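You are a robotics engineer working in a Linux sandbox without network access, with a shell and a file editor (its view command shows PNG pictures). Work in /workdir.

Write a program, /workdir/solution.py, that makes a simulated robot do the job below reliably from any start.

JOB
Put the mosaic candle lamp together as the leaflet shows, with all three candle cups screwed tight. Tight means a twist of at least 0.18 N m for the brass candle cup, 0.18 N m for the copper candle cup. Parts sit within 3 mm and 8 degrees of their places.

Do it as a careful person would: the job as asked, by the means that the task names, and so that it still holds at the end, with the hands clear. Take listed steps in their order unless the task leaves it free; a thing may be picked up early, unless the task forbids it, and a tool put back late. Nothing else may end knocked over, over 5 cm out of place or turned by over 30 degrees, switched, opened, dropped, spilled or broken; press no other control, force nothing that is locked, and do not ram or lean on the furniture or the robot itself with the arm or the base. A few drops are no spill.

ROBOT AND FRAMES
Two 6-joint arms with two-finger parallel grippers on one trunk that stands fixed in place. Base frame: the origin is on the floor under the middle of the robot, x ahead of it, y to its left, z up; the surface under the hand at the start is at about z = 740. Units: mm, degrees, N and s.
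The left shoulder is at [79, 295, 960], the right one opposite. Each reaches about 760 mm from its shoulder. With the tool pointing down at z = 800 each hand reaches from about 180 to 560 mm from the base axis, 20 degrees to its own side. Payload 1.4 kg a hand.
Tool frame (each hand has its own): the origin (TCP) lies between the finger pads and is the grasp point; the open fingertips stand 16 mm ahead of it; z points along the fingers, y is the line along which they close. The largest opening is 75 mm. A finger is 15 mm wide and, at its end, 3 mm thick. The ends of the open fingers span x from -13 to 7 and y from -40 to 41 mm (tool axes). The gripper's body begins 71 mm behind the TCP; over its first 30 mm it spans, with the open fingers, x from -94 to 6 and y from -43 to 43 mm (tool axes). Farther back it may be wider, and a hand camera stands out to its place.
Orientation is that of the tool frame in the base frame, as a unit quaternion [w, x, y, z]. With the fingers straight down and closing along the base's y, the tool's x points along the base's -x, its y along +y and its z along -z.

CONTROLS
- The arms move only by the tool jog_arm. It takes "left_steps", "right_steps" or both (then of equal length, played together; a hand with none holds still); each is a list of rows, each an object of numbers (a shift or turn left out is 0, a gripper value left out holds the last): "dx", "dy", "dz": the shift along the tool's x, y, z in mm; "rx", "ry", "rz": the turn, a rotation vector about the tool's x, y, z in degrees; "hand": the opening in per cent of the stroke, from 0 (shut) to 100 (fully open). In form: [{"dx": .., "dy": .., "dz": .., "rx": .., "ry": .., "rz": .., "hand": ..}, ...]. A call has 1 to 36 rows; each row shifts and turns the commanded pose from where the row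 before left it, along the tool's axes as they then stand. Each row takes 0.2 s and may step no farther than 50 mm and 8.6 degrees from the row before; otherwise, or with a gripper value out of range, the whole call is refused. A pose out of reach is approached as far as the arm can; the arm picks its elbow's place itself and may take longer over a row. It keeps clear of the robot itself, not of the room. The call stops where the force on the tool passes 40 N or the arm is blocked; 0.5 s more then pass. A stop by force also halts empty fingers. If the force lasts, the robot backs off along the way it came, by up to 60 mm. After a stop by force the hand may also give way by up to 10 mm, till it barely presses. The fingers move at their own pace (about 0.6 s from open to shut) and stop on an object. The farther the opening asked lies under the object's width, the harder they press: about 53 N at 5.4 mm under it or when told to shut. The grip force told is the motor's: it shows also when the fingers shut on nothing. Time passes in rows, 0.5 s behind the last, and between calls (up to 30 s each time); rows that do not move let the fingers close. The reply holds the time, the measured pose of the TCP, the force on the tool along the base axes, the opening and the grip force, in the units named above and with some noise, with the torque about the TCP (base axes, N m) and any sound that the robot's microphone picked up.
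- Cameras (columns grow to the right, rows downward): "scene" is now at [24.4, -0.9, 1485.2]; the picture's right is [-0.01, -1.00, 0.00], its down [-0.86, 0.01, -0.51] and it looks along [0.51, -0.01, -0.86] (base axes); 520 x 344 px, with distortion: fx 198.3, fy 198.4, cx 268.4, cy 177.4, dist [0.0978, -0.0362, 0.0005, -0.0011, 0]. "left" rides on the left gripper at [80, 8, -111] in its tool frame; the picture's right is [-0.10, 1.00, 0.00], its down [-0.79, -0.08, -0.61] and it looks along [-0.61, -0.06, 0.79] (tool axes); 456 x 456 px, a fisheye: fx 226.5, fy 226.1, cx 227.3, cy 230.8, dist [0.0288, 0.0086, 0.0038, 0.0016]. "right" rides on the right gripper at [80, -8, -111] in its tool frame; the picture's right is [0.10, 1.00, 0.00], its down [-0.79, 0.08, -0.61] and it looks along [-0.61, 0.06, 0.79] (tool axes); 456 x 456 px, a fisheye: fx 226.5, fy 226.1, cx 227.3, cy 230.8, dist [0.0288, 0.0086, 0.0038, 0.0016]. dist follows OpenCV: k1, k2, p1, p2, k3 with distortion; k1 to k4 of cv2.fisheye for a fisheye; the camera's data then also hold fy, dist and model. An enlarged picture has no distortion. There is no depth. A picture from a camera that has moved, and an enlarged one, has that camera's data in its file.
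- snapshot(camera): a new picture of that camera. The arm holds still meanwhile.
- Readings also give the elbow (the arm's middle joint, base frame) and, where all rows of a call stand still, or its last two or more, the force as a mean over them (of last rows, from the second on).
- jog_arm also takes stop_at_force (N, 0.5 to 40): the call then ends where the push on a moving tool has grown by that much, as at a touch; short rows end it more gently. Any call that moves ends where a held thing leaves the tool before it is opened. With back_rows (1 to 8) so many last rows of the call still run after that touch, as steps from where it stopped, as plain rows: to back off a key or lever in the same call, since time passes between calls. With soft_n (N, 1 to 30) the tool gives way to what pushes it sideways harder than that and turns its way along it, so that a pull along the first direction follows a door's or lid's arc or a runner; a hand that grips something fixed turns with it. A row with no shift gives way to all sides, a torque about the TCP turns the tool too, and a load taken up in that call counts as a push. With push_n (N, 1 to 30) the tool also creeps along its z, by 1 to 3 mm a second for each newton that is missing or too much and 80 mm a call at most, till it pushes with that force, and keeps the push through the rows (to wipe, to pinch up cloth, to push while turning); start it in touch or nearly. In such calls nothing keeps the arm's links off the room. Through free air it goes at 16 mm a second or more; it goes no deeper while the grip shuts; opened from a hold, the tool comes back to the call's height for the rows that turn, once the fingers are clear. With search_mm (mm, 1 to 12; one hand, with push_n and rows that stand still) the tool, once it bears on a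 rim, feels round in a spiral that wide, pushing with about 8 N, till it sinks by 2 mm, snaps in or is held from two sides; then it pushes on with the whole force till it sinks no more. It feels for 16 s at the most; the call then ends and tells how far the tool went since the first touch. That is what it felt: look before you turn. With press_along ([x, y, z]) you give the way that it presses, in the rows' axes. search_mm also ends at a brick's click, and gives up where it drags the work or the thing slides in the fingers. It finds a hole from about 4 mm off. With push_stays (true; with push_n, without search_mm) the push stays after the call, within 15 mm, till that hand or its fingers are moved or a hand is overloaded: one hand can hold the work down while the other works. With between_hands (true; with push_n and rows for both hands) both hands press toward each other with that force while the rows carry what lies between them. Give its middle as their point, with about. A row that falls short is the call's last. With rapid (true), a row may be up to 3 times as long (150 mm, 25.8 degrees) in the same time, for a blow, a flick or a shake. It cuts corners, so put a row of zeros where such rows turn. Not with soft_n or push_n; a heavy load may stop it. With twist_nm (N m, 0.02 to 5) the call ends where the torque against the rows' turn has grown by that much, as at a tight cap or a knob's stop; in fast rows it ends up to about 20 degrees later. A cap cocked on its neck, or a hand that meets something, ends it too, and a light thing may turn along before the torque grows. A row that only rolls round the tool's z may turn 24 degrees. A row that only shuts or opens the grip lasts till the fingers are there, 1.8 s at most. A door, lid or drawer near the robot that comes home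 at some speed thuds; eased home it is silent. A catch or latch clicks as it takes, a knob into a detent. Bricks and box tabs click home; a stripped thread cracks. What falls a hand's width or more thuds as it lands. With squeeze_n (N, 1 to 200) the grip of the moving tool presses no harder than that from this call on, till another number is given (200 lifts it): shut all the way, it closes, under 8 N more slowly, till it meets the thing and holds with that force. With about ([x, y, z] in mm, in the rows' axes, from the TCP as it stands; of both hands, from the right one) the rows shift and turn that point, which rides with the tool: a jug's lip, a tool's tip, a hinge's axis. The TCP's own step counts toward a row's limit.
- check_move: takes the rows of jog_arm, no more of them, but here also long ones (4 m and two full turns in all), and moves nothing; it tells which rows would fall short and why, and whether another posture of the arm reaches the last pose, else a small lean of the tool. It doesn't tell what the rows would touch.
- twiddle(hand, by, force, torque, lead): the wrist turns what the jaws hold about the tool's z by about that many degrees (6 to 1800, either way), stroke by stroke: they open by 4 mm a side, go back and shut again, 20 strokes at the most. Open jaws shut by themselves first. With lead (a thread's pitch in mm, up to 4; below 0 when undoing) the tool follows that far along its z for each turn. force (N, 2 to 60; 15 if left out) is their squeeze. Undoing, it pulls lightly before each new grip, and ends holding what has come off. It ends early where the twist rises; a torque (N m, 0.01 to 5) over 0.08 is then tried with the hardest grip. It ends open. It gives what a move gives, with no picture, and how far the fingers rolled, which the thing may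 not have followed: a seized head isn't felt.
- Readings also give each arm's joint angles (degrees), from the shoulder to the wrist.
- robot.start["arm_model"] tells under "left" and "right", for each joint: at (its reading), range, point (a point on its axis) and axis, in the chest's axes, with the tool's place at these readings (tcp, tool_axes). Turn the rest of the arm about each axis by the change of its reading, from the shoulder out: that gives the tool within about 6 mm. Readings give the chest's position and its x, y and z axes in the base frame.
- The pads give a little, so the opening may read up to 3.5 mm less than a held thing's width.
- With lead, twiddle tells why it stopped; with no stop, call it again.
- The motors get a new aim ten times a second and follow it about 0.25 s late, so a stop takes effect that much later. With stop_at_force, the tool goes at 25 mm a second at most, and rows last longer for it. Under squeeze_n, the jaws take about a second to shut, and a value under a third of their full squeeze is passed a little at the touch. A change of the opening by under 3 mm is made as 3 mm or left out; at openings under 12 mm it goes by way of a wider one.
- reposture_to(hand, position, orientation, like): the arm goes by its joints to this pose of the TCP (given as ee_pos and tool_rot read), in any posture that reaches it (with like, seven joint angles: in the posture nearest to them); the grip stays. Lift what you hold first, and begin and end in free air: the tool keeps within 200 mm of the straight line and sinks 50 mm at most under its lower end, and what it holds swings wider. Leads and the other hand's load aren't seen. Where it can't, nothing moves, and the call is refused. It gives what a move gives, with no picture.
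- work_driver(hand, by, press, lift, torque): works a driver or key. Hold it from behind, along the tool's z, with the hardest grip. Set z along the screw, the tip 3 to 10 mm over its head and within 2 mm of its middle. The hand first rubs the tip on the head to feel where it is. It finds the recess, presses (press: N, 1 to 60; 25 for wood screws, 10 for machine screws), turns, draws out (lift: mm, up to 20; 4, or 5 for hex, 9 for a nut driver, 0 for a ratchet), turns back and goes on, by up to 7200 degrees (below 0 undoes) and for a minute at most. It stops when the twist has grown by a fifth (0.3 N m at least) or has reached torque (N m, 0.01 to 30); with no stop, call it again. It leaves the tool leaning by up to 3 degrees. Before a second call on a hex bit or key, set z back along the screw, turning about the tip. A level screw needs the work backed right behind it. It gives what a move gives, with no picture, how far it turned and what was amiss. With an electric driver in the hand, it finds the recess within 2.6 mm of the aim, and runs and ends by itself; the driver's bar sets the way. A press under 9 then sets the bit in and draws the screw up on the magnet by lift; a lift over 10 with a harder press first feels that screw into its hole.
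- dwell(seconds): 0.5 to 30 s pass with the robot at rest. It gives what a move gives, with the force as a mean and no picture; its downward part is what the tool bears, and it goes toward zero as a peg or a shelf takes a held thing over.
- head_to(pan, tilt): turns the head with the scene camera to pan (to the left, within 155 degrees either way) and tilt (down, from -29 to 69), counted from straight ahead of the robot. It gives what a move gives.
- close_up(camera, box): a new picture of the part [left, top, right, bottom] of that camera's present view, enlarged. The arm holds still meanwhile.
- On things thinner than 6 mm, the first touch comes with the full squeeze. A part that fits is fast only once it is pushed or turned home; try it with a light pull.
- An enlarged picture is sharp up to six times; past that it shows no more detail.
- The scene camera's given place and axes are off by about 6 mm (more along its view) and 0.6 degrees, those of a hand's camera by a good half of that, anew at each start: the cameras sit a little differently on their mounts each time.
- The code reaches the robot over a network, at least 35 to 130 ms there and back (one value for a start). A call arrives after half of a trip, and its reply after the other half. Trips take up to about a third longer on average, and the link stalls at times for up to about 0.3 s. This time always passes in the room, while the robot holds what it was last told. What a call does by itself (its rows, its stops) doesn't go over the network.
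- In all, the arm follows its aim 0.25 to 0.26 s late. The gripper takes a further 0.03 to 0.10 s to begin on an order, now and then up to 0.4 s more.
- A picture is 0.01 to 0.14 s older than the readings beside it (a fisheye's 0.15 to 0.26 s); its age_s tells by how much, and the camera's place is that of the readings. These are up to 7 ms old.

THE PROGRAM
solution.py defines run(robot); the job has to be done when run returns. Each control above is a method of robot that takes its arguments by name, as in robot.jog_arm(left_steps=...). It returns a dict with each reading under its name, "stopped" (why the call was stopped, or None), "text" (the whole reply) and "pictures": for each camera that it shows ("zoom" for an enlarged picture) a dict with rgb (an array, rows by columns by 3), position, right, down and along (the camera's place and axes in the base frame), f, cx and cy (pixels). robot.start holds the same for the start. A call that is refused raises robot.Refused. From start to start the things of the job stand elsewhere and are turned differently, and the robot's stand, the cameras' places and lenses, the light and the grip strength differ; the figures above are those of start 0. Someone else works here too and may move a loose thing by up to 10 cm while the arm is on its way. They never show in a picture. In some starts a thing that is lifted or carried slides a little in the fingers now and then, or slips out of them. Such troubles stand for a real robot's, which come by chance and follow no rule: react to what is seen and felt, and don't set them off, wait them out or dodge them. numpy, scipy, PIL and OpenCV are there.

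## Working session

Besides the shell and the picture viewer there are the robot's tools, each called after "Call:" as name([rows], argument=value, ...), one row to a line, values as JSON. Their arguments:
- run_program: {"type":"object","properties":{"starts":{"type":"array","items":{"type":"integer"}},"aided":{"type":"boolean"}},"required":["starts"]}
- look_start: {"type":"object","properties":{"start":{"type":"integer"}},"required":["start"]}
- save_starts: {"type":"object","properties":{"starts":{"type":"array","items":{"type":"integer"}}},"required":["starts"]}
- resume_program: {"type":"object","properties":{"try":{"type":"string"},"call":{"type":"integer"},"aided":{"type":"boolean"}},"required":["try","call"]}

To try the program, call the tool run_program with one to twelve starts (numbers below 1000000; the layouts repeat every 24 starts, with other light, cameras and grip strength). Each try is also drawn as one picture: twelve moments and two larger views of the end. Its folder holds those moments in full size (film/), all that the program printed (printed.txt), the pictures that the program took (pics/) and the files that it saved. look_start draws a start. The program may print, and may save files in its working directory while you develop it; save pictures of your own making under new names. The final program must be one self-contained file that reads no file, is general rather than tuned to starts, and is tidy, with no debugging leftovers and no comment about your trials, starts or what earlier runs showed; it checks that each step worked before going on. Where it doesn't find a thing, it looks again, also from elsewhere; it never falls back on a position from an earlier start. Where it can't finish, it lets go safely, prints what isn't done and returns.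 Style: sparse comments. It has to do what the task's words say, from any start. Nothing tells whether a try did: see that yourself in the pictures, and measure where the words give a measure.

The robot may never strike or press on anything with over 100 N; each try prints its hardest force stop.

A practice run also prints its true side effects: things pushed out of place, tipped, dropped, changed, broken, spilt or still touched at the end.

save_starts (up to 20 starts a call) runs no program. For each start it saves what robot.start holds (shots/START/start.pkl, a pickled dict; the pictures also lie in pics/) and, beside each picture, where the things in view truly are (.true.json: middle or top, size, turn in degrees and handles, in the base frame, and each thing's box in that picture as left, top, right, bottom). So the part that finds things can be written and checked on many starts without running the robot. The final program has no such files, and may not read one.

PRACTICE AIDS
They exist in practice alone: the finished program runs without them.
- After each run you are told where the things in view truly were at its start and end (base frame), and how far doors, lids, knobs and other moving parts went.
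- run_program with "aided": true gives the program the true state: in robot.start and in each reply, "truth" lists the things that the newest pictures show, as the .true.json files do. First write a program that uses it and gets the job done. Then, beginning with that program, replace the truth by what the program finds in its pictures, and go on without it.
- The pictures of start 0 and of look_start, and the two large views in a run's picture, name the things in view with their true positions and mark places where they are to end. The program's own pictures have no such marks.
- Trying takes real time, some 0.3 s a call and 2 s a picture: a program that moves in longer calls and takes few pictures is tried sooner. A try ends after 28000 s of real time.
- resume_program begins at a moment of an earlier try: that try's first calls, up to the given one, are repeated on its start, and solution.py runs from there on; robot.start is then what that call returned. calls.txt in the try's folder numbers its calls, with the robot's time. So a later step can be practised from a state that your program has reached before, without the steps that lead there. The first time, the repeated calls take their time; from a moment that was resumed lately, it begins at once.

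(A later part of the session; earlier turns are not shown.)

```bash
cd /workdir; cat src/70_plan.py
```

```text
# ---------------------------------------------------------------- choosing grips and places

NEVER = 1e3
TRAIL = 150.0  # a towed bar swings about a point this far behind the hand
TURNS = spin(2, rad(np.arange(0, 360, 10.0)))
TURNS_LYING = rad([-110, -50, 0, 50, 110, 180])
# Overturned parts that a hand cannot turn right round are let go at this lean and height, and settle on their base.
TIPPED = [("bell", 40, 0), ("pan", 66, 28)]
# The leaflet's steps: part, colour, side of the lamp, height of its seat, height of what it has to pass over.
STEPS = [("bell", "brass", 0, 32, 173), ("ball", "painted", 0, 58, 173), ("bar", "brass", 0, 102, 173), ("column", "brass", 0, 114, 173),
         ("pan", "brass", 1, 114, 127), ("pan", "brass", -1, 114, 127), ("pan", "brass", 0, 159, 173),
         ("cup", "brass", 1, 118, 127), ("cup", "brass", -1, 118, 127), ("cup", "copper", 0, 163, 173),
         ("candle", "white", 1, 134, 152), ("candle", "white", -1, 134, 152), ("candle", "white", 0, 179, 197),
         ("shade", "blue", 1, 118, 182), ("shade", "blue", -1, 118, 182), ("shade", "red", 0, 163, 227)]
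# Per kind: height on the part, the point along the finger that meets it, and the width there.
HOLDS = {
    "foot": [(60, 0, 8), (90, 0, 8), (104, 0, 8)],
    "bell": [(5, 11, 43)],
    "ball": [(22, 0, 50), (24, 10, 50)],
    "bar": [(6, 11, 32)],
    "column": [(22, 0, 28), (40, 9, 28)],
    "pan": [(7, 11, 59.5)],
    "cup": [(22, 8, 27)],
    "candle": [(32, 9, 18), (35, 12, 18)],
    "shade": [(39, 0, 60), (76, 9, 45)],
}
# Tilts of the hand with which a part may go onto the lamp: least, best, most.
FITTING_TILT = {"bell": (-30, -22, -15), "ball": (-30, -20, -10), "bar": (-15, -5, 0), "column": (-10, 5, 30), "pan": (-15, 0, 35),
                "candle": (-15, 0, 42), "shade": (-10, 10, 60)}


class Grip:
    """A way of holding a part: T is the tool's pose in the part's frame."""

    def __init__(self, T, width, cost=0.0, fitting=NEVER, spare=14):
        self.T, self.width, self.cost, self.fitting = T, width, cost, fitting
        self.opening, self.key = min(width + spare, STROKE), T.round(1).tobytes()


class Move:
    """One carrying of a part: hold is the tool's pose on the part, place the tool's pose at the end,
    goal the part's."""

    def __init__(self, cost, arm, grip, hold, place, goal, final=False):
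        self.cost, self.arm, self.grip, self.hold, self.place, self.goal, self.final = cost, arm, grip, hold, place, goal, final


def pinch(height, tilt, depth, middle=1):
    return up(height) @ aimed(0, rad(tilt)) @ pose([-middle, 0, -depth])


def off_floor(T, floor=2):
    return up(max(0, floor - (apply(T, FINGER_SPHERES[:, :3])[:, 2] - FINGER_SPHERES[:, 3]).min())) @ T


def grips(kind):
    out = [Grip(pinch(27, 0, 0, 0), 28, 0, 0)] if kind == "cup" else []
    low, best, high = FITTING_TILT.get(kind, (0, 0, -1))
    for k, (height, depth, width) in enumerate(HOLDS[kind]):
        for tilt in {best, -30, -15, 0, 15, 30, 42, 48, 53, 57, 61, 66, 72}:
            fitting = abs(tilt - best) / 25 if k == 0 and low <= tilt <= high else NEVER
            out.append(Grip(off_floor(pinch(height, tilt, depth)), width, k + abs(tilt) / 100, fitting))
    return out


def lying_grips(kind):
    if kind in ("bar", "pan"):
        return [Grip(up(HEIGHT[kind]) @ spin(0, np.pi) @ grip.T, grip.width) for grip in grips(kind) if kind == "pan"]
    height, _, width = HOLDS[kind][0]
    depth, length = 12 if kind == "candle" else 8, HEIGHT[kind]
    out = [Grip(pinch(height, way * tilt, depth), width, abs(tilt - 90) / 200, spare=20)
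           for tilt in (140, 125, 110, 90, 70, 55, 48, 44, 40) for way in (1, -1)]
    out += [Grip(pinch(length / 2 + way * (length / 2 - 8), tilt - way * 90, 11), width, 2, spare=26)
            for tilt in (46, 52, 55, 58) for way in (1, -1)]
    if kind in ("cup", "column"):
        ends = up(length / 2) @ spin(1, -np.pi / 2)
        out += [Grip(ends @ spin(2, turn) @ pinch(0, tilt, depth), length, 1.5) for tilt in (0, 25, 45, 54) for turn in rad([-90, 90])]
    return out


def towing_grips():
    """Grips on the bar's +x end: by the disc, or else by the stud."""
    end = pose([ARM_REACH, 0, 0])
    return [Grip(end @ spin(2, rad(turn + flip)) @ off_floor(pinch(6, tilt, 11)), 32, abs(turn) / 60)
            for turn in (-30, -15, 0, 15, 30) for flip in (0, 180) for tilt in (15, 30, 42, 50)] + [
        Grip(end @ turn @ off_floor(pinch(19, tilt, 11), 14), 8, 2) for turn in TURNS[::2] for tilt in (30, 42, 50, 56)]


def fingertips(tilt, roll, floor):
    """The tool's pose at which the shut fingertips end just over the origin."""
    return off_floor(aimed(0, rad(tilt)) @ spin(2, rad(roll)) @ up(-15), floor)


def raking_grips():
    """Shut fingertips set into a pan. Rolling the hand lifts its camera off the table, so that it can reach farther."""
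    return [Grip(pose([-5, 0, 0]) @ fingertips(tilt, roll, 4), 0, abs(roll) / 30, spare=0)
            for tilt, rolls in ((42, [0]), (50, [0]), (56, [-35, 35]), (61, [-50, 50]), (65, [-62, 62])) for roll in rolls]


def pushing_hands():
    """Poses of a shut hand that pushes. Tilted and rolled, it gets under the bar."""
    rolls = {0: [0], 25: [-150, -90, 0, 90, 150, 180], 35: [-150, 150, 180], 45: [-90, -45, 0, 45, 90], 60: [-90, -60, 60, 90]}
    return np.array([turn @ fingertips(tilt, roll, 6) for turn in TURNS[::2] for tilt in rolls for roll in rolls[tilt]])


def likenesses(kind, T):
    """Poses that a part at T may be taken to have, and what each costs."""
    if kind == "bar":
        return T @ TURNS[::18], np.zeros(2)
    if abs(T[2, 2]) > .9:
        return T @ TURNS, np.abs(wrap(np.arange(0, 360, 10), 90)) / 30 * (kind == "foot")
    return T @ spin(2, heading(T[2, :2])) @ TURNS[::18], np.zeros(2)


def effort(arm, tools, opening, rows, lifts, care=1):
    """Cost of having the tool at each of these poses and at these heights above them."""
    cost, hand = np.full(len(tools), NEVER), hand_spheres(opening)
    poses = up(np.array(lifts, float))[:, None] @ tools
    ok = np.flatnonzero(joints(arm.side, poses)[1].min(0) > -12)
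    ok = ok[over_table(carried(hand, tools[ok])) > 1] if len(ok) else ok
    if len(ok):
        q, room = arm.solve(poses[:, ok])
        room = room.min(0)
        ok, q, room = ok[room > 0], q[:, room > 0], room[room > 0]
    if len(ok):
        poses, q = poses[:, ok].reshape(-1, 4, 4), q.reshape(-1, 6)
        clear = clearance(np.concatenate([carried(hand, poses), forearm(arm.side, q)], 1), np.vstack([rows, parked(-arm.side)]), 16)
        # The robot keeps clear of itself by its readings, however far these are off.
        near = (clear > 0) & (poses[:, 0, 3] < 330)
        if near.any():
            clear[near] = np.minimum(clear[near], clearance(carried(hand, frames(arm.side, q[near])[6]), ROBOT_BODY, 16) + 2)
        clear = clear.reshape(len(lifts), -1).min(0)
        cost[ok] = np.where(clear > 0, care * 25 / (np.minimum(room, 30) + 3) + 12 / (clear.clip(0) + 2), NEVER)
    return cost


def blinded(tools):
    """Whether the robot's platform would hide the fingers' work from the hand's camera."""
    return (tools[:, 0, 3] < 235) & (tools[:, 2, 3] < PLATFORM.low[2]) & (apply(tools, [LENS])[:, 0, 0] < PLATFORM.high[0] + 5)


def lifts_for(kind):
    return np.linspace(0, 140 if kind == "foot" else 100, 4)


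def across(T):
    """The foot's pose, counted so that its x is the one of its four directions that runs most nearly left."""
    return T @ spin(2, np.pi / 2 + wrap(heading(T[:3, 0]), np.pi / 2) - heading(T[:3, 0]))


def lamp_room(T):
    """The floor space that the finished lamp takes."""
    return np.array([(*T[:2, 3], heading(across(T)[:3, 0]), a, 0, r, TABLE, 1000) for a, r in ((0, 76), (ARM_REACH, 36))])


def lamp_blocks(T):
    return np.vstack([blocks("foot", T, 5)] + [blocks(kind, across(T) @ pose([side * ARM_REACH, 0, z]), 5) for kind, _, side, z, _ in STEPS])


def awkwardness(T):
    return ((T[0, 3] - 288) / 25) ** 2 + (T[1, 3] / 40) ** 2 + (deg(wrap(heading(T[:3, 0]), np.pi / 2)) / 22) ** 2


def hand_space(tools):
    """Blocks round a hand at these poses, to keep other things out of."""
    return np.array([(*apply(T, X)[:2], 0, 0, 0, r, TABLE, 1000)
                     for T in tools for X, r in (([0, 0, 0], 35), ([-44, 0, -90], 65), ([86, 0, -120], 25))])


class Planner:
    """Knows what is where, and finds ways through it."""

    def __init__(self, rig):
        self.rig, self.things, self.leaflets, self.foot, self.site, self.rim = rig, [], [], None, None, None

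    def loose(self):
        return [thing for thing in self.things if thing.carrier is None and not thing.fitted and thing is not self.foot]

    def lamp(self):
        return [thing for thing in self.things if thing.fitted]

    def rows(self, skip=(), close=()):
        rows = [ROBOT_BODY] + [blocks("leaflet", T, 12) for T in self.leaflets]
        rows += [blocks(thing.kind, thing.T, 1 if thing in close else 5) for thing in self.things
                 if thing not in skip and not isinstance(thing.carrier, Arm)]
        return np.vstack(rows)

    def touched(self, S, things):
        return [thing for thing in things if clearance(S, blocks(thing.kind, thing.T, 5), 10).min() < 4]

    def inland(self, kind, poses):
        """How far within the table's edge a part would lie at these poses."""
        return -(apply(poses, SKIN[kind][:, :3])[..., :2] @ self.rim[:, :2].T + self.rim[:, 2]).max((-1, -2))

    def overhung(self, kind, T):
        """Whether a part at T would strike the lamp on being lifted."""
        return clearance(carried(SKIN[kind], up(np.linspace(40, 100, 4)) @ T), self.rows(self.loose())).min() < 0

    def ways(self, thing):
        return grips(thing.kind) + ([] if thing.T[2, 2] > .9 and thing.carrier is None else lying_grips(thing.kind))

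    def holds(self, kind, T, ways, rows, wanted=True, entry=None, askew=(0,)):
        """Per arm and grip, the cost of holding a part at T and the best tool pose for it."""
        rows = np.vstack([rows, blocks(kind, T, 1)])
        lifts = np.linspace(0, entry, 5) if entry else lifts_for(kind)
        poses, extra = likenesses(kind, T)
        extra, turns = np.add.outer(np.abs(askew) / 4, extra).ravel(), spin(2, rad(askew))[:, None]
        costs, best = np.full((2, len(ways)), NEVER), np.zeros((2, len(ways), 4, 4))
        for a, g in np.argwhere(np.broadcast_to(wanted, costs.shape)):
            tools = poses @ ways[g].T
            pads = pose(apply(tools, [[0, 0, 9]])[:, 0])
            tools = (pads @ turns @ inv(pads) @ tools).reshape(-1, 4, 4)
            cost = effort(self.rig.arms[a], tools, ways[g].opening, rows, lifts, 2 if entry else 1) + extra + 8 * blinded(tools)
            costs[a, g], best[a, g] = cost.min(), tools[cost.argmin()]
        return costs, best

    def spots(self, thing, keep_out):
        """Free places for a part, well within reach and spread out."""
        turns = TURNS[:18:3] if thing.kind == "bar" else TURNS[:1]
        grid = np.stack(np.meshgrid(np.arange(240, 570, 20), np.arange(-460, 470, 20), TABLE), -1).reshape(-1, 3)
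        poses = (pose(grid)[:, None] @ turns).reshape(-1, 4, 4)
        room = clearance(carried(SKIN[thing.kind], poses), np.vstack([self.rows([thing]), lamp_room(self.site), *keep_out]), 60)
        room[self.inland(thing.kind, poses) < 20] = 0
        away = norm(np.abs(poses[:, :2, 3]) - [340, 230], axis=1)
        out = []
        for k in np.argsort(away / 5 - room):
            if room[k] > 14 and all(norm(poses[k, :2, 3] - T[:2, 3]) > 65 for T in out):
                out.append(poses[k])
        seats = [resting(thing.kind, pitch) for pitch in PITCHES[thing.kind] if pitch % 180]
        seats += [up(height) @ resting(kind, pitch) for kind, pitch, height in TIPPED if kind == thing.kind]
        lying = [T @ spin(2, heading(shoulder(side) - T[:3, 3]) + turn) @ seat for seat in seats if thing.T[2, 2] < .9
                 for side in SIDE.values() for T in [T for T in out if side * T[1, 3] > 0][:8 if side * thing.T[1, 3] > 0 else 2]
                 for turn in TURNS_LYING]
        return out[:26] + lying

    def carry(self, thing, target=None, entry=None, keep_out=()):
        """The next move that brings a part to the target on the lamp, maybe by way of the table.
        Without a target the part is only got out of the way."""
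        kind, ways, rows, moves = thing.kind, self.ways(thing), self.rows([thing], self.lamp() if thing.raised else ()), []
        if thing.carrier is None and not thing.raised and self.overhung(kind, thing.T):
            return None
        if thing.carrier is None:
            straight = self.holds(kind, thing.T, ways, rows)
            skew = self.holds(kind, thing.T, ways, rows, askew=(0, -10, 10, -20, 20)) if thing.lying else straight
        else:
            ways.append(Grip(inv(thing.seat), thing.carrier.gap + 2))
            costs = np.full((2, len(ways)), NEVER)
            costs[self.rig.arms.index(thing.carrier), -1] = 0
            straight = skew = costs, np.broadcast_to(thing.carrier.tool, costs.shape + (4, 4))
        toll, last = np.array([(grip.cost + 4, grip.fitting) for grip in ways]).T

        def offer(costs, places, goal, final=False):
            here, picks = straight if goal[2, 2] > .9 else skew
            here = here + [[3 * thing.grips_tried[arm.name, grip.key] for grip in ways] for arm in self.rig.arms]
            a, g = np.unravel_index((here + costs).argmin(), costs.shape)
            moves.append(Move((here + costs)[a, g], self.rig.arms[a], ways[g], inv(thing.T) @ picks[a, g], places[a, g], goal, final))

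        if target is None:
            rows = np.vstack([rows, lamp_blocks(self.site)])
        else:
            fits, places = self.holds(kind, target, ways, self.rows([thing], self.lamp()), last < NEVER, entry)
            last = last + fits
            offer(toll + last, places, target, True)
        spots = [] if skew[0].min() >= NEVER or moves and moves[0].cost < last.min() + 13 else self.spots(thing, keep_out)
        if spots:
            wanted = ((skew[0] < NEVER) | (last < NEVER)).any(0) | (thing.T[2, 2] < .9)
            there, places = map(np.array, zip(*[self.holds(kind, T, ways, rows, wanted) for T in spots]))
            upright = np.array(spots)[:, 2, 2]
            finish = np.select([upright > .9, upright > .3], [(there + toll + last).min((1, 2)), 60], NEVER)
            legs = (there[:, None] + there + toll).min((2, 3))
            for _ in range(2):
                finish = np.minimum(finish, (legs + finish).min(1))
            for k, T in enumerate(spots):
                offer(there[k] + toll + min(finish[k], 200 if thing.carrier else NEVER), places[k], T)
        best = min(moves, key=lambda move: move.cost, default=None)
        return best if best and best.cost < NEVER else None

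    def crowding(self, thing):
        """The fewest neighbours that keep the hands from a part, and the space that has to be cleared."""
        others, ways = [other for other in self.loose() if other is not thing], self.ways(thing)
        costs, tools = self.holds(thing.kind, thing.T, ways, self.rows(self.loose()), askew=(0, -20, 20) if thing.lying else (0,))
        options = []
        for a, g in np.argwhere(costs < NEVER):
            found = self.touched(carried(hand_spheres(ways[g].opening), up(lifts_for(thing.kind)) @ tools[a, g]), others)
            if found:
                options.append((costs[a, g] + 4 * len(found), found, hand_space([tools[a, g]])))
        return min(options, key=lambda option: option[0], default=(0, [], None))[1:]

    def trapped(self):
        """Parts that could not be reached any more once the lamp stands."""
        rows = np.vstack([self.rows(self.things), lamp_blocks(self.site)])
        return [thing for thing in self.loose() if norm((thing.T - self.site)[:2, 3]) < 240 and thing.kind != "bar"
                and self.holds(thing.kind, thing.T, self.ways(thing), rows)[0].min() > 6]

    def drag(self, thing, ways, paths, costs, poses, extra=0):
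        """The best way to slide a part along one of the paths, the things in its way, and the space it needs."""
        kind, loose, lifts = thing.kind, [other for other in self.loose() if other is not thing], lifts_for(thing.kind)
        fixed, start = self.rows([thing, *loose]), paths[0][0]
        rows = fixed if kind == "pan" else np.vstack([fixed, blocks(kind, start)])
        starts = []
        for arm, grip in itertools.product(self.rig.arms, ways):
            cost = effort(arm, poses @ grip.T, grip.opening, rows, lifts) + extra
            cost += grip.cost + 3 * thing.grips_tried[arm.name, grip.key]
            starts += [(cost[k], arm, grip, inv(start) @ poses[k] @ grip.T) for k in np.argsort(cost)[:3] if cost[k] < NEVER]
        starts = sorted(starts, key=lambda each: each[0])[:14]
        spaces = [np.vstack([blocks(kind, T)[0] + [0, 0, 0, 0, 0, 9 * (kind == "bar"), 0, 0] for T in path]
                            + ([lamp_room(path[-1])] if kind == "foot" else [])) for path in paths]
        skins = [carried(SKIN[other.kind], other.T[None]) for other in loose]
        berths = [min(16, clearance(S, blocks(kind, thing.T))[0] - 2) for S in skins]
        blockers = [{other for other, S, berth in zip(loose, skins, berths) if clearance(S, space, 30)[0] < berth} for space in spaces]
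        best, least = (NEVER, None, [], None), min(5, clearance(carried(SKIN[kind], thing.T[None]), fixed)[0] - 1)
        for k in np.argsort([cost + 4 * len(found) for cost, found in zip(costs, blockers)]) if starts else ():
            if costs[k] + 4 * len(blockers[k]) + starts[0][0] + 2 > best[0]:
                break
            clear = clearance(carried(SKIN[kind], paths[k]), fixed)
            for cost, arm, grip, hold in starts if clear.min() >= least else ():
                tools = paths[k] @ hold
                cost += costs[k] + effort(arm, tools[-1:], grip.opening, fixed, lifts)[0]
                if cost < best[0] and effort(arm, tools[1:-1:2], grip.width, fixed, [0]).max() < NEVER:
                    S = carried(hand_spheres(grip.opening), np.vstack([tools, up(lifts) @ tools[0], up(lifts) @ tools[-1]]))
                    found = blockers[k] | set(self.touched(S, loose))
                    if cost + 4 * len(found) < best[0]:
                        move = Move(cost, arm, grip, inv(thing.T) @ tools[0], tools[1:], paths[k][-1] @ inv(start) @ thing.T)
                        best = (cost + 4 * len(found), move, [other for other in loose if other in found], np.vstack([spaces[k], hand_space(tools)]))
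        return best

    def drag_foot(self, foot):
        """Plans to slide the foot to where both arms can work on the lamp from above."""
        T = foot.T
        goals = [pose([x, y, TABLE]) @ spin(2, heading(T[:3, 0]) + rad(turn))
                 for x in (270, 290, 310, 330) for y in range(-120, 121, 30) for turn in range(-45, 46, 15)]
        goals = sorted((goal for goal in goals if self.inland("foot", goal) > 4), key=awkwardness)[:140]
        paths = [between(T, goal, np.linspace(0, 1, 12)) for goal in goals]
        return self.drag(foot, grips("foot"), paths, [awkwardness(goal) for goal in goals], *likenesses("foot", T))[1:]

    def drag_bar(self, bar):
        """Plans to tow the bar by one end to where a hand can get at its middle."""
        ways, plans = grips("bar"), []
        holds = np.array([turn @ grip.T for grip in ways for turn in TURNS[::18]])
        tolls = np.repeat([5 * (grip.fitting >= NEVER) + grip.cost for grip in ways], 2)
        for start in bar.T @ TURNS[::18]:
            paths, costs = [], []
            for angle, length in itertools.product(rad(np.arange(-105, 106, 15)), range(60, 330, 40)):
                pulled = np.linspace(0, length, 12)
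                turned = angle - 2 * np.arctan(np.tan(angle / 2) * np.exp(-pulled / TRAIL))
                path = start @ pose(np.outer(pulled, [np.cos(angle), np.sin(angle), 0]) + EX * ARM_REACH) @ spin(2, turned) @ pose(-EX * ARM_REACH)
                tools = up(np.array([[0], [100]])) @ path[-1] @ holds
                room = np.max([joints(arm.side, tools)[1].min(0) for arm in self.rig.arms], 0)
                cost = np.where(room > 8, 25 / room.clip(8, 30) + tolls, NEVER).min()
                if cost < NEVER and min(clearance(carried(SKIN["bar"], path[-1:]), lamp_room(self.site))[0], self.inland("bar", path[-1])) > 15:
                    paths.append(path)
                    costs.append(cost + length / 100)
            plans += [self.drag(bar, towing_grips(), paths, costs, start[None])] if paths else []
        return min(plans, key=lambda plan: plan[0], default=(0, None, [], None))[1:]

    def drag_pan(self, pan):
        """Plans to rake a pan in to where a hand can close round it."""
        rows = np.vstack([self.rows(self.loose()), lamp_room(self.site)])
        goals = [pose(apply(spin(2, heading(shoulder(side) - pan.middle) + rad(turn)), EX * length)) @ pan.T
                 for side in SIDE.values() for turn in (-20, 0, 20) for length in (60, 100, 140)]
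        costs = [self.holds("pan", T, grips("pan"), rows)[0].min() + norm(T - pan.T) / 100 + NEVER * (self.inland("pan", T) < 20) for T in goals]
        paths = [between(pan.T, T, np.linspace(0, 1, 12)) for T in goals]
        return self.drag(pan, raking_grips() if lean(pan.T) < 10 else [], paths, costs, *likenesses("pan", pan.T))[1:]

    def ways_in(self, arm, tools, sweep, rows, body):
        """Paths by which a shut hand comes down, runs in to one of these poses beside the body and sweeps on; with their costs."""
        cost, near = np.zeros(len(tools)), np.vstack([rows, body])
        for shift, obstacles in ((HERE, near), *((shift, rows) for shift in sweep)):
            cost = np.maximum(cost, effort(arm, shift @ tools, 0, obstacles, [0]))
            tools, cost = tools[cost < NEVER], cost[cost < NEVER]
        for run in range(0, 121, 20):
            starts = pose(unit(tools[:, :3, 2] * [1, 1, 0]) * -run) @ tools
            cost = np.maximum(cost, effort(arm, starts, 0, near, [0]))
            total = np.maximum(cost, effort(arm, starts, 0, near, np.linspace(0, 100, 6))) + run / 40
            yield from ((total[k], np.array([starts[k], tools[k], *(sweep @ tools[k])])) for k in np.argsort(total)[:2] if total[k] < NEVER)

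    def push_part(self, thing):
        """Plans to push a part with shut fingertips to where a hand can close round it."""
        kind, loose = thing.kind, [other for other in self.loose() if other is not thing]
        fixed, skin, hands, plans = self.rows([thing, *loose]), carried(SKIN[kind], thing.T[None]), pushing_hands(), []
        for turn, length in itertools.product(TURNS[::2], (45, 85)):
            way, grip = turn[:3, 0], Grip(turn, 0, spare=0)
            sweep = pose(np.outer(np.linspace(0, length + 15, 5), way))
            path = sweep @ thing.T
            clear = clearance(carried(SKIN[kind], path), fixed)
            if clear.min() < min(5, clear[0] - 1) or self.inland(kind, path[-1]) < 20:
                continue
            goal = pose(way * length) @ thing.T
            worth = min(self.holds(kind, goal, self.ways(thing), fixed)[0].min() + NEVER * self.overhung(kind, goal), 50)
            worth += max(0, 270 - goal[0, 3]) / 2 - clear[-1] / 4
            tip = thing.middle + way * (((skin[0, :, :3] - thing.middle) @ way).min() - 15)
            for arm in self.rig.arms:
                for cost, tools in self.ways_in(arm, pose([*tip[:2], TABLE]) @ hands, sweep[1:], fixed, blocks(kind, thing.T, 2)):
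                    plans.append((cost + worth + 3 * thing.grips_tried[arm.name, grip.key], arm, grip, tools, path))
        options = []
        for cost, arm, grip, tools, path in sorted(plans, key=lambda plan: plan[0])[:60]:
            S = carried(hand_spheres(0), np.vstack([up(lifts_for(kind)) @ tools[0], between(*tools[:2], [.5]), tools[1:]]))
            found = [other for other in loose if self.touched(S, [other]) or self.touched(carried(SKIN[kind], path[1:]), [other])]
            space = np.vstack([hand_space(tools), *(blocks(kind, T) for T in path)])
            options.append((cost + 4 * len(found), Move(cost, arm, grip, None, tools, path[-1]), found, space))
        return min(options, key=lambda option: option[0], default=(0, None, [], None))[1:]

    def route(self, arm, goal, opening):
        """Joint angles through which the arm gets to the goal, well over everything on the table."""
        rows = np.vstack([self.rows(), parked(-arm.side), (500, 0, 0, 900, 900, 0, TABLE, TABLE + (80 if self.things else 175))])
        spheres = hand_spheres(opening)
        if arm.load:
            spheres = np.vstack([spheres, carried(SKIN[arm.load.kind], arm.load.seat)])

        def clear(a, b):
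            q = np.linspace(a, b, int(deg(np.abs(b - a).max()) / 2.5) + 2)
            tools = true_tool(arm.side, q, arm.errors)
            return clearance(np.concatenate([carried(spheres, tools), forearm(arm.side, q)], 1), rows, 16).min()

        folds = [rad([0, -back, back * fold, 0, 0, 0]) for back in (5, 10, 17, 25, 35, 50) for fold in (0, .6, 1.2)]
        steps, ends = pose([[x, y * arm.side, z] for z in (0, 30, 70, 130) for x, y in ((0, 0), (40, 0), (20, 60))][1:]), []
        for q in (arm.q, goal):
            raised, room = arm.solve(steps @ true_tool(arm.side, q, arm.errors))
            least = min(clear(q, q) - 1.5, 12)
            vias = [via for via in (*(q + folds), *raised[room > 0]) if (via > Q_LOW).all() and clear(q, via) >= least]
            ends.append([(0, q, least)] + [(norm(via - q), via, 12) for via in vias])
        pairs = sorted(itertools.product(*ends), key=lambda pair: pair[0][0] + pair[1][0])
        for floor in (6, 0):
            for (_, a, least_a), (_, b, least_b) in pairs:
                if clear(a, b) >= max(min(least_a, least_b), floor):
                    return [a, b, goal]
        raise Trouble(f"no free way for the {arm.name} arm")
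```

```bash
cd /workdir; cat src/30_vision.py; cat dev/trace_.py; cat /tmp/p71.py
```

```text
# ---------------------------------------------------------------- fitting shapes to pictures

COLOUR_AXES = np.array([[1, 0, -1], [-.65, 1.3, -.65], [.2, .2, .2]], np.float32).T
FINGER = np.array([(x, y, z) for x, z, thick in ((7, 16, 3), (-6, 16, 3), (7, -8, 7), (7, -70, 27), (-94, -70, 27), (-94, -58, 9))
                   for y in (0, thick)], float)
HOUSING = np.array([(x, y, z) for x, z in ((-94, -200), (-94, -58), (-30, -58), (7, -66), (7, -200)) for y in (-60, 60)], float)


def sample(image, U):
    U = U.astype(np.float32)
    return cv2.remap(image, U[..., 0], U[..., 1], cv2.INTER_LINEAR, borderMode=cv2.BORDER_REPLICATE)


def hull_planes(corners, margin):
    planes = ConvexHull(corners).equations
    return planes[:, :3], planes[:, 3] - margin


class View:
    """A picture with its camera; screens are convex bodies (the own gripper) that hide what lies behind."""

    def __init__(self, picture, frame=HERE, screens=()):
        self.picture, self.rgb, self.screens = picture, picture["rgb"], screens
        u, _, v = np.linalg.svd(np.c_[picture["right"], picture["down"], picture["along"]])
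        self.T = frame @ pose(picture["position"], u @ v)
        self.f, self.middle = picture["f"], np.array([picture["cx"], picture["cy"]])
        self.size = np.array(self.rgb.shape[1::-1])
        self.layers = {}

    @property
    def eye(self):
        return self.T[:3, 3]

    def layer(self, blur):
        if blur not in self.layers:
            self.layers[blur] = cv2.GaussianBlur(self.rgb.astype(np.float32), (0, 0), blur) @ COLOUR_AXES
        return self.layers[blur]

    def project(self, X):
        v = (X - self.eye) @ self.T[:3, :3]
        model, k = self.picture.get("model"), self.picture.get("dist")
        if model == "fisheye":
            a = np.arctan2(norm(v[..., :2], axis=-1), v[..., 2])[..., None]
            flat = unit(v[..., :2]) * a * np.polyval([*k[::-1], 1], a * a)
        else:
            flat = v[..., :2] / np.maximum(v[..., 2:], 1)
            if model == "radial":
                flat = flat * np.polyval([k[1], k[0], 1], np.minimum((flat ** 2).sum(-1, keepdims=True), 2.6))
        return flat * [self.f, self.picture.get("fy", self.f)] + self.middle

    def shows(self, X, border=4):
        U = self.project(X)
        seen = ((U > border) & (U < self.size - border)).all(-1)
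        if self.picture.get("model") == "fisheye":
            seen &= norm(U - self.middle, axis=-1) < 215
        for normals, offsets in self.screens:
            here, there = X @ normals.T + offsets, normals @ self.eye + offsets
            t = here / (here - there + 1e-12)
            enter = np.where(there < here, t, 0).max(1).clip(0)
            leave = np.where(there > here, t, 1).min(1).clip(max=1)
            seen &= enter >= leave
        return seen

    def probe(self, U, across, reach):
        """Distance to the likeliest edge along each normal, and how clear that edge is."""
        pace = max(1, round(reach / 8))
        k = np.arange(-np.ceil(reach / pace) - 2, np.ceil(reach / pace) + 3) * pace
        line = U[:, None] + across[:, None] * k[:, None]
        along = across[:, None, ::-1] * [1, -1] * pace
        colour = sum(sample(self.layer(.8 * pace), line + along * w) for w in (-1.5, 0, 1.5)) / 3
        light = colour[..., 2].mean(1, keepdims=True) / .6 + 25
        slope, k = norm(colour[:, 2:] - colour[:, :-2], axis=2) / light, k[1:-1]
        peak = (slope[:, 1:-1] >= slope[:, 2:]) & (slope[:, 1:-1] > slope[:, :-2])
        score = np.minimum(slope[:, 1:-1], .3) * peak * np.exp(-1.4 * (k[1:-1] / reach) ** 2)
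        i, j = np.arange(len(U)), score.argmax(1) + 1
        a, b, c = slope[i, j - 1], slope[i, j], slope[i, j + 1]
        offset = k[j] + pace * np.clip(.5 * (a - c) / np.minimum(a - 2 * b + c, -1e-9), -.5, .5)
        return offset, np.clip((b - .02) / .07, 0, 1) * (score.max(1) > 0)

    def slide(self, U, across, reach):
        """Shift of the whole outline, in pixels, that lays it best on the picture's edges."""
        pace = max(1, round(reach / 24))
        F = self.layer(.9 * pace)
        F = F / (cv2.blur(F[..., 2], (6 * pace + 1,) * 2)[..., None] / .6 + 25) * pace / 4
        pick = np.linspace(0, len(U) - 1, min(len(U), 200)).astype(int)
        k = np.arange(-(reach // pace), reach // pace + 1) * pace
        shifts = np.stack(np.meshgrid(k, k), -1).reshape(-1, 2)
        gx, gy = (sample(cv2.Sobel(F, -1, *d), U[pick, None] + shifts) for d in ((1, 0), (0, 1)))
        mx, my = across[pick, 0, None, None], across[pick, 1, None, None]
        score = np.clip(norm(gx * mx + gy * my, axis=2) - norm(gx * my - gy * mx, axis=2), 0, .15).mean(0)
        return shifts[(score * (1 - .15 * (norm(shifts, axis=1) / max(reach, 1)) ** 2)).argmax()]


def solids(kind, T):
    return [(shape, T @ offset) for shape, offset in SHAPES[kind]]


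def outline(view, bodies, others=(), border=4):
    """Edge points and tangents of the bodies that the view should show."""
    out = [np.zeros((0, 6))]
    for shape, T in bodies:
        eye = apply(inv(T), view.eye)
        middle = (shape.low + shape.high) / 2
        span = norm(shape.high - shape.low) / 2 * view.f / max(norm(eye - middle), 30)
        if (np.abs(view.project(apply(T, middle)) - view.size / 2) < view.size / 2 + 2 * span - min(border, 0)).all():
            E = shape.edges(eye, max(.7, 4.5 * norm(eye - middle) / view.f))
            out.append(np.c_[apply(T, E[:, :3]), E[:, 3:] @ T[:3, :3].T])
    E = np.vstack(out)
    E = E[view.shows(E[:, :3], border)]
    for shape, T in [*bodies, *others]:
        back = inv(T)
        E = E[~hides(shape, apply(back, E[:, :3]), apply(back, view.eye))]
    return E


def imaged(view, E):
    U = view.project(E[:, :3])
    return U, unit((view.project(E[:, :3] + .1 * E[:, 3:]) - U)[:, ::-1] * [1, -1])


class Fit:
    """Rigid motion M that lays the bodies on the pictures' edges. The prior is the covariance of
    that motion about the pivot; search is how far off, in mm, the bodies may appear."""

    def __init__(self, views, bodies, pivot, prior, search=0, fixed=(), moving=(), start=HERE):
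        self.M, self.pivot, self.match, self.count = start, np.asarray(pivot, float), 0.0, 0
        self.views, self.bodies, self.fixed, self.moving = views, bodies, fixed, moving
        self.prior = np.linalg.inv(prior if np.ndim(prior) == 2 else np.diag(np.square(prior, dtype=float)))
        self.info = np.zeros((6, 6))
        if search:
            self.jump(views[0], search)
        for stage in ((9, 6), (5, 4), (3, 3)):
            edges = [self.edges(view) for view in views]
            self.count = sum(map(len, edges))
            if self.count < 12:
                return
            for reach in stage:
                self.step(edges, reach)

    def edges(self, view, border=4):
        moved = [[(shape, self.M @ T) for shape, T in group] for group in (self.bodies, self.moving)]
        E, back = outline(view, moved[0], [*moved[1], *self.fixed], border), inv(self.M)
        return np.c_[apply(back, E[:, :3]), E[:, 3:] @ back[:3, :3].T]

    def moved(self, E):
        return np.c_[apply(self.M, E[:, :3]), E[:, 3:] @ self.M[:3, :3].T]

    def jump(self, view, search):
        E = self.moved(self.edges(view, -20))
        if len(E) >= 12:
            scale = np.mean((E[:, :3] - view.eye) @ view.T[:3, 2]) / view.f
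            self.M = pose(view.T[:3, :2] @ view.slide(*imaged(view, E), search / scale) * scale) @ self.M

    def step(self, edges, reach):
        centre, rows = apply(self.M, self.pivot), []
        for view, E in zip(self.views, edges):
            if len(E):
                E = self.moved(E)
                U, across = imaged(view, E)
                J = np.stack([((view.project(E[:, :3] + .01 * a) - U) * across).sum(1) * 100 for a in np.eye(3)], 1)
                rows.append(np.c_[J, np.cross(E[:, :3] - centre, J), np.c_[view.probe(U, across, reach)]])
        rows = np.vstack(rows)
        J, offset, clear = rows[:, :6], rows[:, 6], rows[:, 7]
        x, done = np.zeros(6), twist(self.M, self.pivot)
        for width in (1, .6, .4, .4, .4):
            w = clear / (1 + ((offset - J @ x) / (reach * width)) ** 2) ** 2 * (1.5 / reach) ** 2
            self.info = J.T @ (J * w[:, None])
            x = np.linalg.solve(self.info + self.prior, J.T @ (w * offset) - self.prior @ done)
        self.M = nudge(x, centre) @ self.M
        self.match = float((clear * (np.abs(offset - J @ x) < 1.3)).mean())


def rod_scores(view, base, turns):
    """How well each turn of the rod accounts for the upright edges of its square and its round part."""
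    toward, across = heading(view.eye - base), np.arange(-9, 9, .1)
    frame, edges = pose(base) @ spin(2, toward), []
    for z in (84, 120):
        X = np.stack(np.broadcast_arrays(0, across[:, None], np.linspace(z, z + 24, 40)), -1)
        strip = sample(view.layer(1.2), view.project(apply(frame, X))).mean(1)
        slope = norm(np.gradient(strip, axis=0), axis=1) / (strip[:, 2].mean() + 10)
        edges.append(slope / (slope + .02))
    corners = wrap(turns - toward + np.pi / 4, np.pi / 2)[:, None] + rad([-90, 0, 90])
    places = np.sin(corners) / (1 / np.hypot(4, 4) - np.cos(corners) / norm((view.eye - base)[:2]))
    weights = np.ones_like(places)
    weights[:, 1] = (np.diff(places).min(1) / .7).clip(0, 1)
    return np.max([(weights * np.interp(places + shift, across, edges[0])).sum(1) + np.interp([shift - 3.9, shift + 3.9], across, edges[1]).sum()
                   for shift in np.arange(-1.5, 1.55, .1)], 0)


def gripper_screens(tool, gap):
    fingers = [(FINGER + [0, gap / 2, 0]) * [1, s, 1] for s in (1, -1)]
    return [hull_planes(apply(tool, corners), 1.2) for corners in (*fingers, HOUSING)]
from exp import *
import lib
def wrap_method(cls,name,after):
    f=getattr(cls,name)
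    def g(self,*a,**k):
        r=f(self,*a,**k);after(self,r,*a,**k);return r
    setattr(cls,name,g)
STATE=dict(n=0,tap=None,pics=True)
def calls(): return len(STATE['tap'].log)-1+STATE.get('base',0)
_init=Fit.__init__
def fit_init(self,views,bodies,pivot,prior,search=0,fixed=(),moving=(),start=HERE):
    _init(self,views,bodies,pivot,prior,search,fixed,moving,start)
    if isinstance(views[0],Chart): return
    fr=sys._getframe(1)
    while fr.f_code.co_name in('__init__','<listcomp>'): fr=fr.f_back
    who=fr.f_code.co_name;th=fr.f_locals.get('thing','')
    STATE['n']+=1;tag='%04d_%d_%s'%(calls(),STATE['n'],who)
    say('  fit',tag,th,'m%.2f'%self.match,'n',self.count,'s%.0f'%search,tw(twist(self.M,self.pivot)))
    if STATE['pics'] and who!='square_rod':
        os.makedirs('fits',exist_ok=True)
        im=draw(views[0],moved(self.M,bodies),list(fixed)+moved(self.M,moving),sc=1.5);cv2.imwrite('fits/'+tag+'.jpg',im[...,::-1],[1,80])
Fit.__init__=fit_init
_lower=Arm.lower
def lower(self,goal,*a,**k):
    rec=[];sh=self.shift
    def shift(A,B,**o):
        z=self.tool[2,3];r=sh(A,B,**o);rec.append('%.1f/%.1f'%((A-B)[2,3],z-self.tool[2,3]));return r
    self.shift=shift
    try: r=_lower(self,goal,*a,**k)
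    finally: del self.shift
    say('  lower',calls(),' '.join(rec),'left %.1f'%r,'miss',tw(twist(self.tool@inv(goal),goal[:3,3])),'F',self.reading('wrist_force'));return r
Arm.lower=lower
def tl(T): return '%d/%d'%(deg(heading(-T[:3,0])),-deg(np.arcsin(T[2,0])))
def truth_of(thing):
    tr=[t for t in STATE['tap'].truth or [] if kind_of(t['name'])==thing.kind]
    if not tr: return None
    t=min(tr,key=lambda t:norm(np.array(t['centre'])-thing.middle));return np.round(np.array(t['centre'])-thing.middle,1),t['yaw'],t['tilt']
def before(cls,name,fn):
    f=getattr(cls,name)
    def g(self,*a,**k):
        fn(self,*a,**k);return f(self,*a,**k)
    setattr(cls,name,g)
before(Hands,'take',lambda s,t,m:say('TAKE',calls(),t,t.middle.round(),m.arm.name,tl(t.T@m.hold),'>',tl(m.place if m.place.ndim==2 else m.place[-1]),m.goal[:3,3].round(),'w',m.grip.width,'cost %.0f'%m.cost))
wrap_method(Hands,'take',lambda s,r,t,m:say('  took','gap',m.arm.gap,'truth',truth_of(t)))
wrap_method(Hands,'set_down',lambda s,r,t,m:say('  set',t,'truth',truth_of(t)))
wrap_method(Bench,'in_hand',lambda s,r,a:say('  seat',r,'gap',a.gap,'mid',apply(a.load.seat,[0,0,HEIGHT[a.load.kind]/2]),'lean %.1f'%lean(a.load.T)))
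wrap_method(Bench,'survey',lambda s,r:say('SURVEY',calls(),len(s.things),'missing',[str(t) for t in s.missing]))
_ti=Trouble.__init__
Trouble.__init__=lambda s,*a:(_ti(s,*a),say('TROUBLE',calls(),*a))[0]
wrap_method(Job,'key_bar',lambda s,r,*a:say('  KEYED',calls(),r[1],deg(heading(s.foot.T[:3,0])),truth_of(s.foot)))
def checkpoint(job,name):
    rig=job.rig;tap=rig.robot;rig.robot=None;pickle.dump((job,calls()),open(f'state_{name}.pkl','wb'));rig.robot=tap;say('CHECKPOINT',name,'call',calls())
def begin(robot,path=None,pics=True):
    tap=STATE['tap']=Tap(robot);STATE['pics']=pics
    if path is None: return tap,None
    job,STATE['base']=pickle.load(open(path,'rb'));job.rig.robot=tap;job.__dict__.setdefault('stale',False);[a.__dict__.setdefault('way_out',(0,75)) for a in job.rig.arms];return tap,job
def _seek(s,r,a): say('  seek',calls(),[l for l in s.rig.reply['text'].split('\n') if 'first touch' in l or 'felt' in l],'gap',a.gap)
wrap_method(Job,'seek',_seek)
wrap_method(Bench,'square_rod',lambda s,r,*a:say('  square',calls(),a,deg(heading(s.foot.T[:3,0])),truth_of(s.foot)))
def lamp_truth(job):
    tr=STATE['tap'].truth or [];f=[t for t in tr if 'foot' in t['name']]
    if f: say('  LAMP',f[0]['centre'],f[0]['yaw'],f[0]['tilt'],[(kind_of(t['name']),*np.round(np.array(t['centre'])-[*f[0]['centre'][:2],740],1).tolist(),t['tilt']) for t in tr if t['centre'][2]>775 and norm(np.array(t['centre'][:2])-f[0]['centre'][:2])<115 and t is not f[0]])
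def _slide(s,t,m): STATE['mark']=len(STATE['tap'].log)
def _slid(s,r,t,m):
    h=m.arm.name;L=[r for n,a,r in STATE['tap'].log[STATE['mark']:] if n=='jog_arm' and r[h+'_grip_force']>5]
    if L:
        T0=tool_of(L[0],h);say('  slid',' | '.join('z%.0f t%.0f F%.0f,%.0f'%((tool_of(r,h)-T0)[2,3],lean(tool_of(r,h)@inv(T0)),np.hypot(*r[h+'_wrist_force'][:2]),r[h+'_wrist_force'][2]) for r in L[::2]),'goal',m.goal[:2,3],deg(heading(m.goal[:3,0])),'is',t.T[:2,3],truth_of(t))
before(Hands,'slide',_slide);wrap_method(Hands,'slide',_slid)
def _insp(s,r,arm,t,side,z): say('  inspect',calls(),t,None if r[0] is None else (r[1][:3,3].round(1),round(float(lean(r[1])),1)))
wrap_method(Job,'inspect',_insp)
def _tight(s,r,arm,T):
    L=STATE['tap'].log[-(int(r[1]-8)//5+2):];say('  tighten',r,[x[2][arm.name+'_ft_torque'][2] for x in L],apply(inv(arm.tool),T[:3,3]).round(1))
wrap_method(Job,'tighten',_tight)
def _roll(s,r,T,by,*a,**k):
    if by>60: say('  stroke',by,'Mz',s.reading('ft_torque')[2],apply(inv(s.tool),T[:3,3]).round(1),'gap',s.gap,s.reading('grip_force'))
wrap_method(Arm,'roll',_roll)
_adv=Job.advance
def advance(job):
    import traceback
    try: _adv(job)
    except Trouble: raise
    except Exception: say('CRASH',traceback.format_exc());raise
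    lamp_truth(job);name='%02d%s'%(job.done,'u%d'%len(job.uncalibrated) if not job.foot.fitted else 's' if job.slack_cup else '')
    say('TIME',job.rig.reply['time']);checkpoint(job,name)
Job.advance=advance
def finish(tap,job):
    try: job.assemble();say('DONE')
    except Trouble as t: say('GAVE UP',t)
    finally:
        try: job.withdraw();lamp_truth(job)
        finally: tap.save()
before(Hands,'push',lambda s,t,m:say('PUSH',calls(),t,t.middle.round(),m.arm.name,tl(m.place[0]),[T[:3,3].round().tolist() for T in m.place[[0,1,-1]]],'cost %.0f'%m.cost))
wrap_method(Bench,'lies_as_thought',lambda s,r,a,t:say('  lies',r,t,'lean %.0f'%lean(t.T),truth_of(t)))
def plant(job,thing,goals):
    kind=thing.kind;ways=grips(kind)+(lying_grips(kind) if thing.lying else []);rows=job.rows([thing])
    here,picks=job.holds(kind,thing.T,ways,rows,askew=(0,-10,10,-20,20) if thing.lying else (0,));best=[]
    for goal in goals:
        there,places=job.holds(kind,goal,ways,rows,here<NEVER);c=here+there;a,g=np.unravel_index(c.argmin(),c.shape)
        best.append(Move(c[a,g],job.rig.arms[a],ways[g],inv(thing.T)@picks[a,g],places[a,g],goal))
    move=min(best,key=lambda m:m.cost);say('PLANT',thing,move.cost,move.goal[:3,3])
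    if move.cost>=NEVER: return
    job.pick(thing,move)
    try: job.set_down(thing,move)
    except Trouble: pass
    if thing in job.things: job.lose(thing)
    for arm in job.rig.arms: job.back_off(arm)
    job.survey();say('PLANTED',thing,thing.middle,lean(thing.T),truth_of(thing))
def tipped_goals(job,thing,pitch,height):
    return [T@spin(2,rad(t))@up(height)@resting(thing.kind,pitch) for T in job.spots(thing,())[:6] for t in range(0,360,45)]
def nearest(job,kind,colour=None,p=(400,0)): return min([t for t in job.loose() if t.kind==kind and colour in (None,t.colour)],key=lambda t:norm(t.middle[:2]-p))
def persist(job,fn,n=10):
    for _ in range(n):
        try:
            for arm in job.rig.arms: job.back_off(arm)
            if job.stale: job.survey()
            for arm in job.rig.arms:
                if arm.load: job.unload(arm)
            return fn()
        except Trouble: pass
def angles(job,tag):
    tr=STATE['tap'].truth or [];f=[t for t in tr if 'foot' in t['name']];b=[t for t in tr if t['name']=='arm bar']
    say('  ANGLES',tag,calls(),'foot believed %.1f'%deg(heading(job.foot.T[:3,0])),'true',f and f[0]['yaw'],'bar believed %.1f'%deg(heading(job.bar.T[:3,0])),'true',b and b[0]['yaw'])
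before(Job,'square_bar',lambda s,*a:angles(s,'before'));wrap_method(Job,'square_bar',lambda s,r,*a:angles(s,'squared'))
wrap_method(Job,'confirm',lambda s,r,t,*a:s.bar.fitted and angles(s,str(t)));wrap_method(Job,'screw',lambda s,r,t,*a:angles(s,'screwed '+str(t)))
def spoil(offsets):
    """The first line-up of each step is off by the next of these."""
    f=Job.line_up;seen=set();offsets=list(offsets)
    def g(s,t,m,side,z,top):
        place=f(s,t,m,side,z,top)
        if s.done not in seen and offsets:
            seen.add(s.done);place=pose([*offsets.pop(0),0])@place;m.arm.settle(up(top-z+12)@place,1.5);say('SPOILT',calls(),t)
        return place
    Job.line_up=g
before(Job,'present',lambda s,t,*a:say('PRESENT',calls(),t))
import sys,json
sys.path.insert(0,'/workdir/dev')
from lib import *
from PIL import Image
R='/workdir/runs/047_start1071/pics/'
mountR=np.array([[-0.10,1,0],[-.79,-.08,-.61],[-.61,-.06,.79]]).T
u,s,v=np.linalg.svd(mountR);mount=pose(LENS,u@v)
def V(n):
    f=glob.glob(R+'%d_*.json'%n)[0];d=json.load(open(f));d['rgb']=np.array(Image.open(f[:-4]+'png').convert('RGB'));w=View(d);tool=w.T@inv(mount);return w,tool
w,tool=V(298);print(tool.round(2))
ball=pose([*tool[:2,3],740]);f=Fit([w],solids('ball',ball),ball[:3,3],(20,20,20,.05,.05,.01),25);print(f.match,(f.M@ball)[:3].round(2))
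w2,t2=V(296);foot=pose([332,28,740]);g=Fit([w2],solids('foot',foot),foot[:3,3],(20,20,20,.05,.05,.01),25);print(g.match,(g.M@foot)[:3].round(2),apply(g.M@foot,[0,0,173]))
top=apply(g.M@foot,[0,0,173])
for dz in (0,20,36,46):
    T=up(-dz)@tool;q=joints(1,T)[0];F=frames(1,q)
    print(dz,deg(q).round(),[x[:3,3].round() for x in F[2:5]],'rod top in tool',apply(inv(T),top).round(),'in F3',apply(inv(F[3]),top).round(),'F4',apply(inv(F[4]),top).round())
    S=np.concatenate([carried(hand_spheres(64),T[None]),forearm(1,q[None])],1);print('  clear rod',clearance(S,blocks('foot',pose([*top[:2],top[2]-173]),0)),'body',clearance(S,ROBOT_BODY))
```

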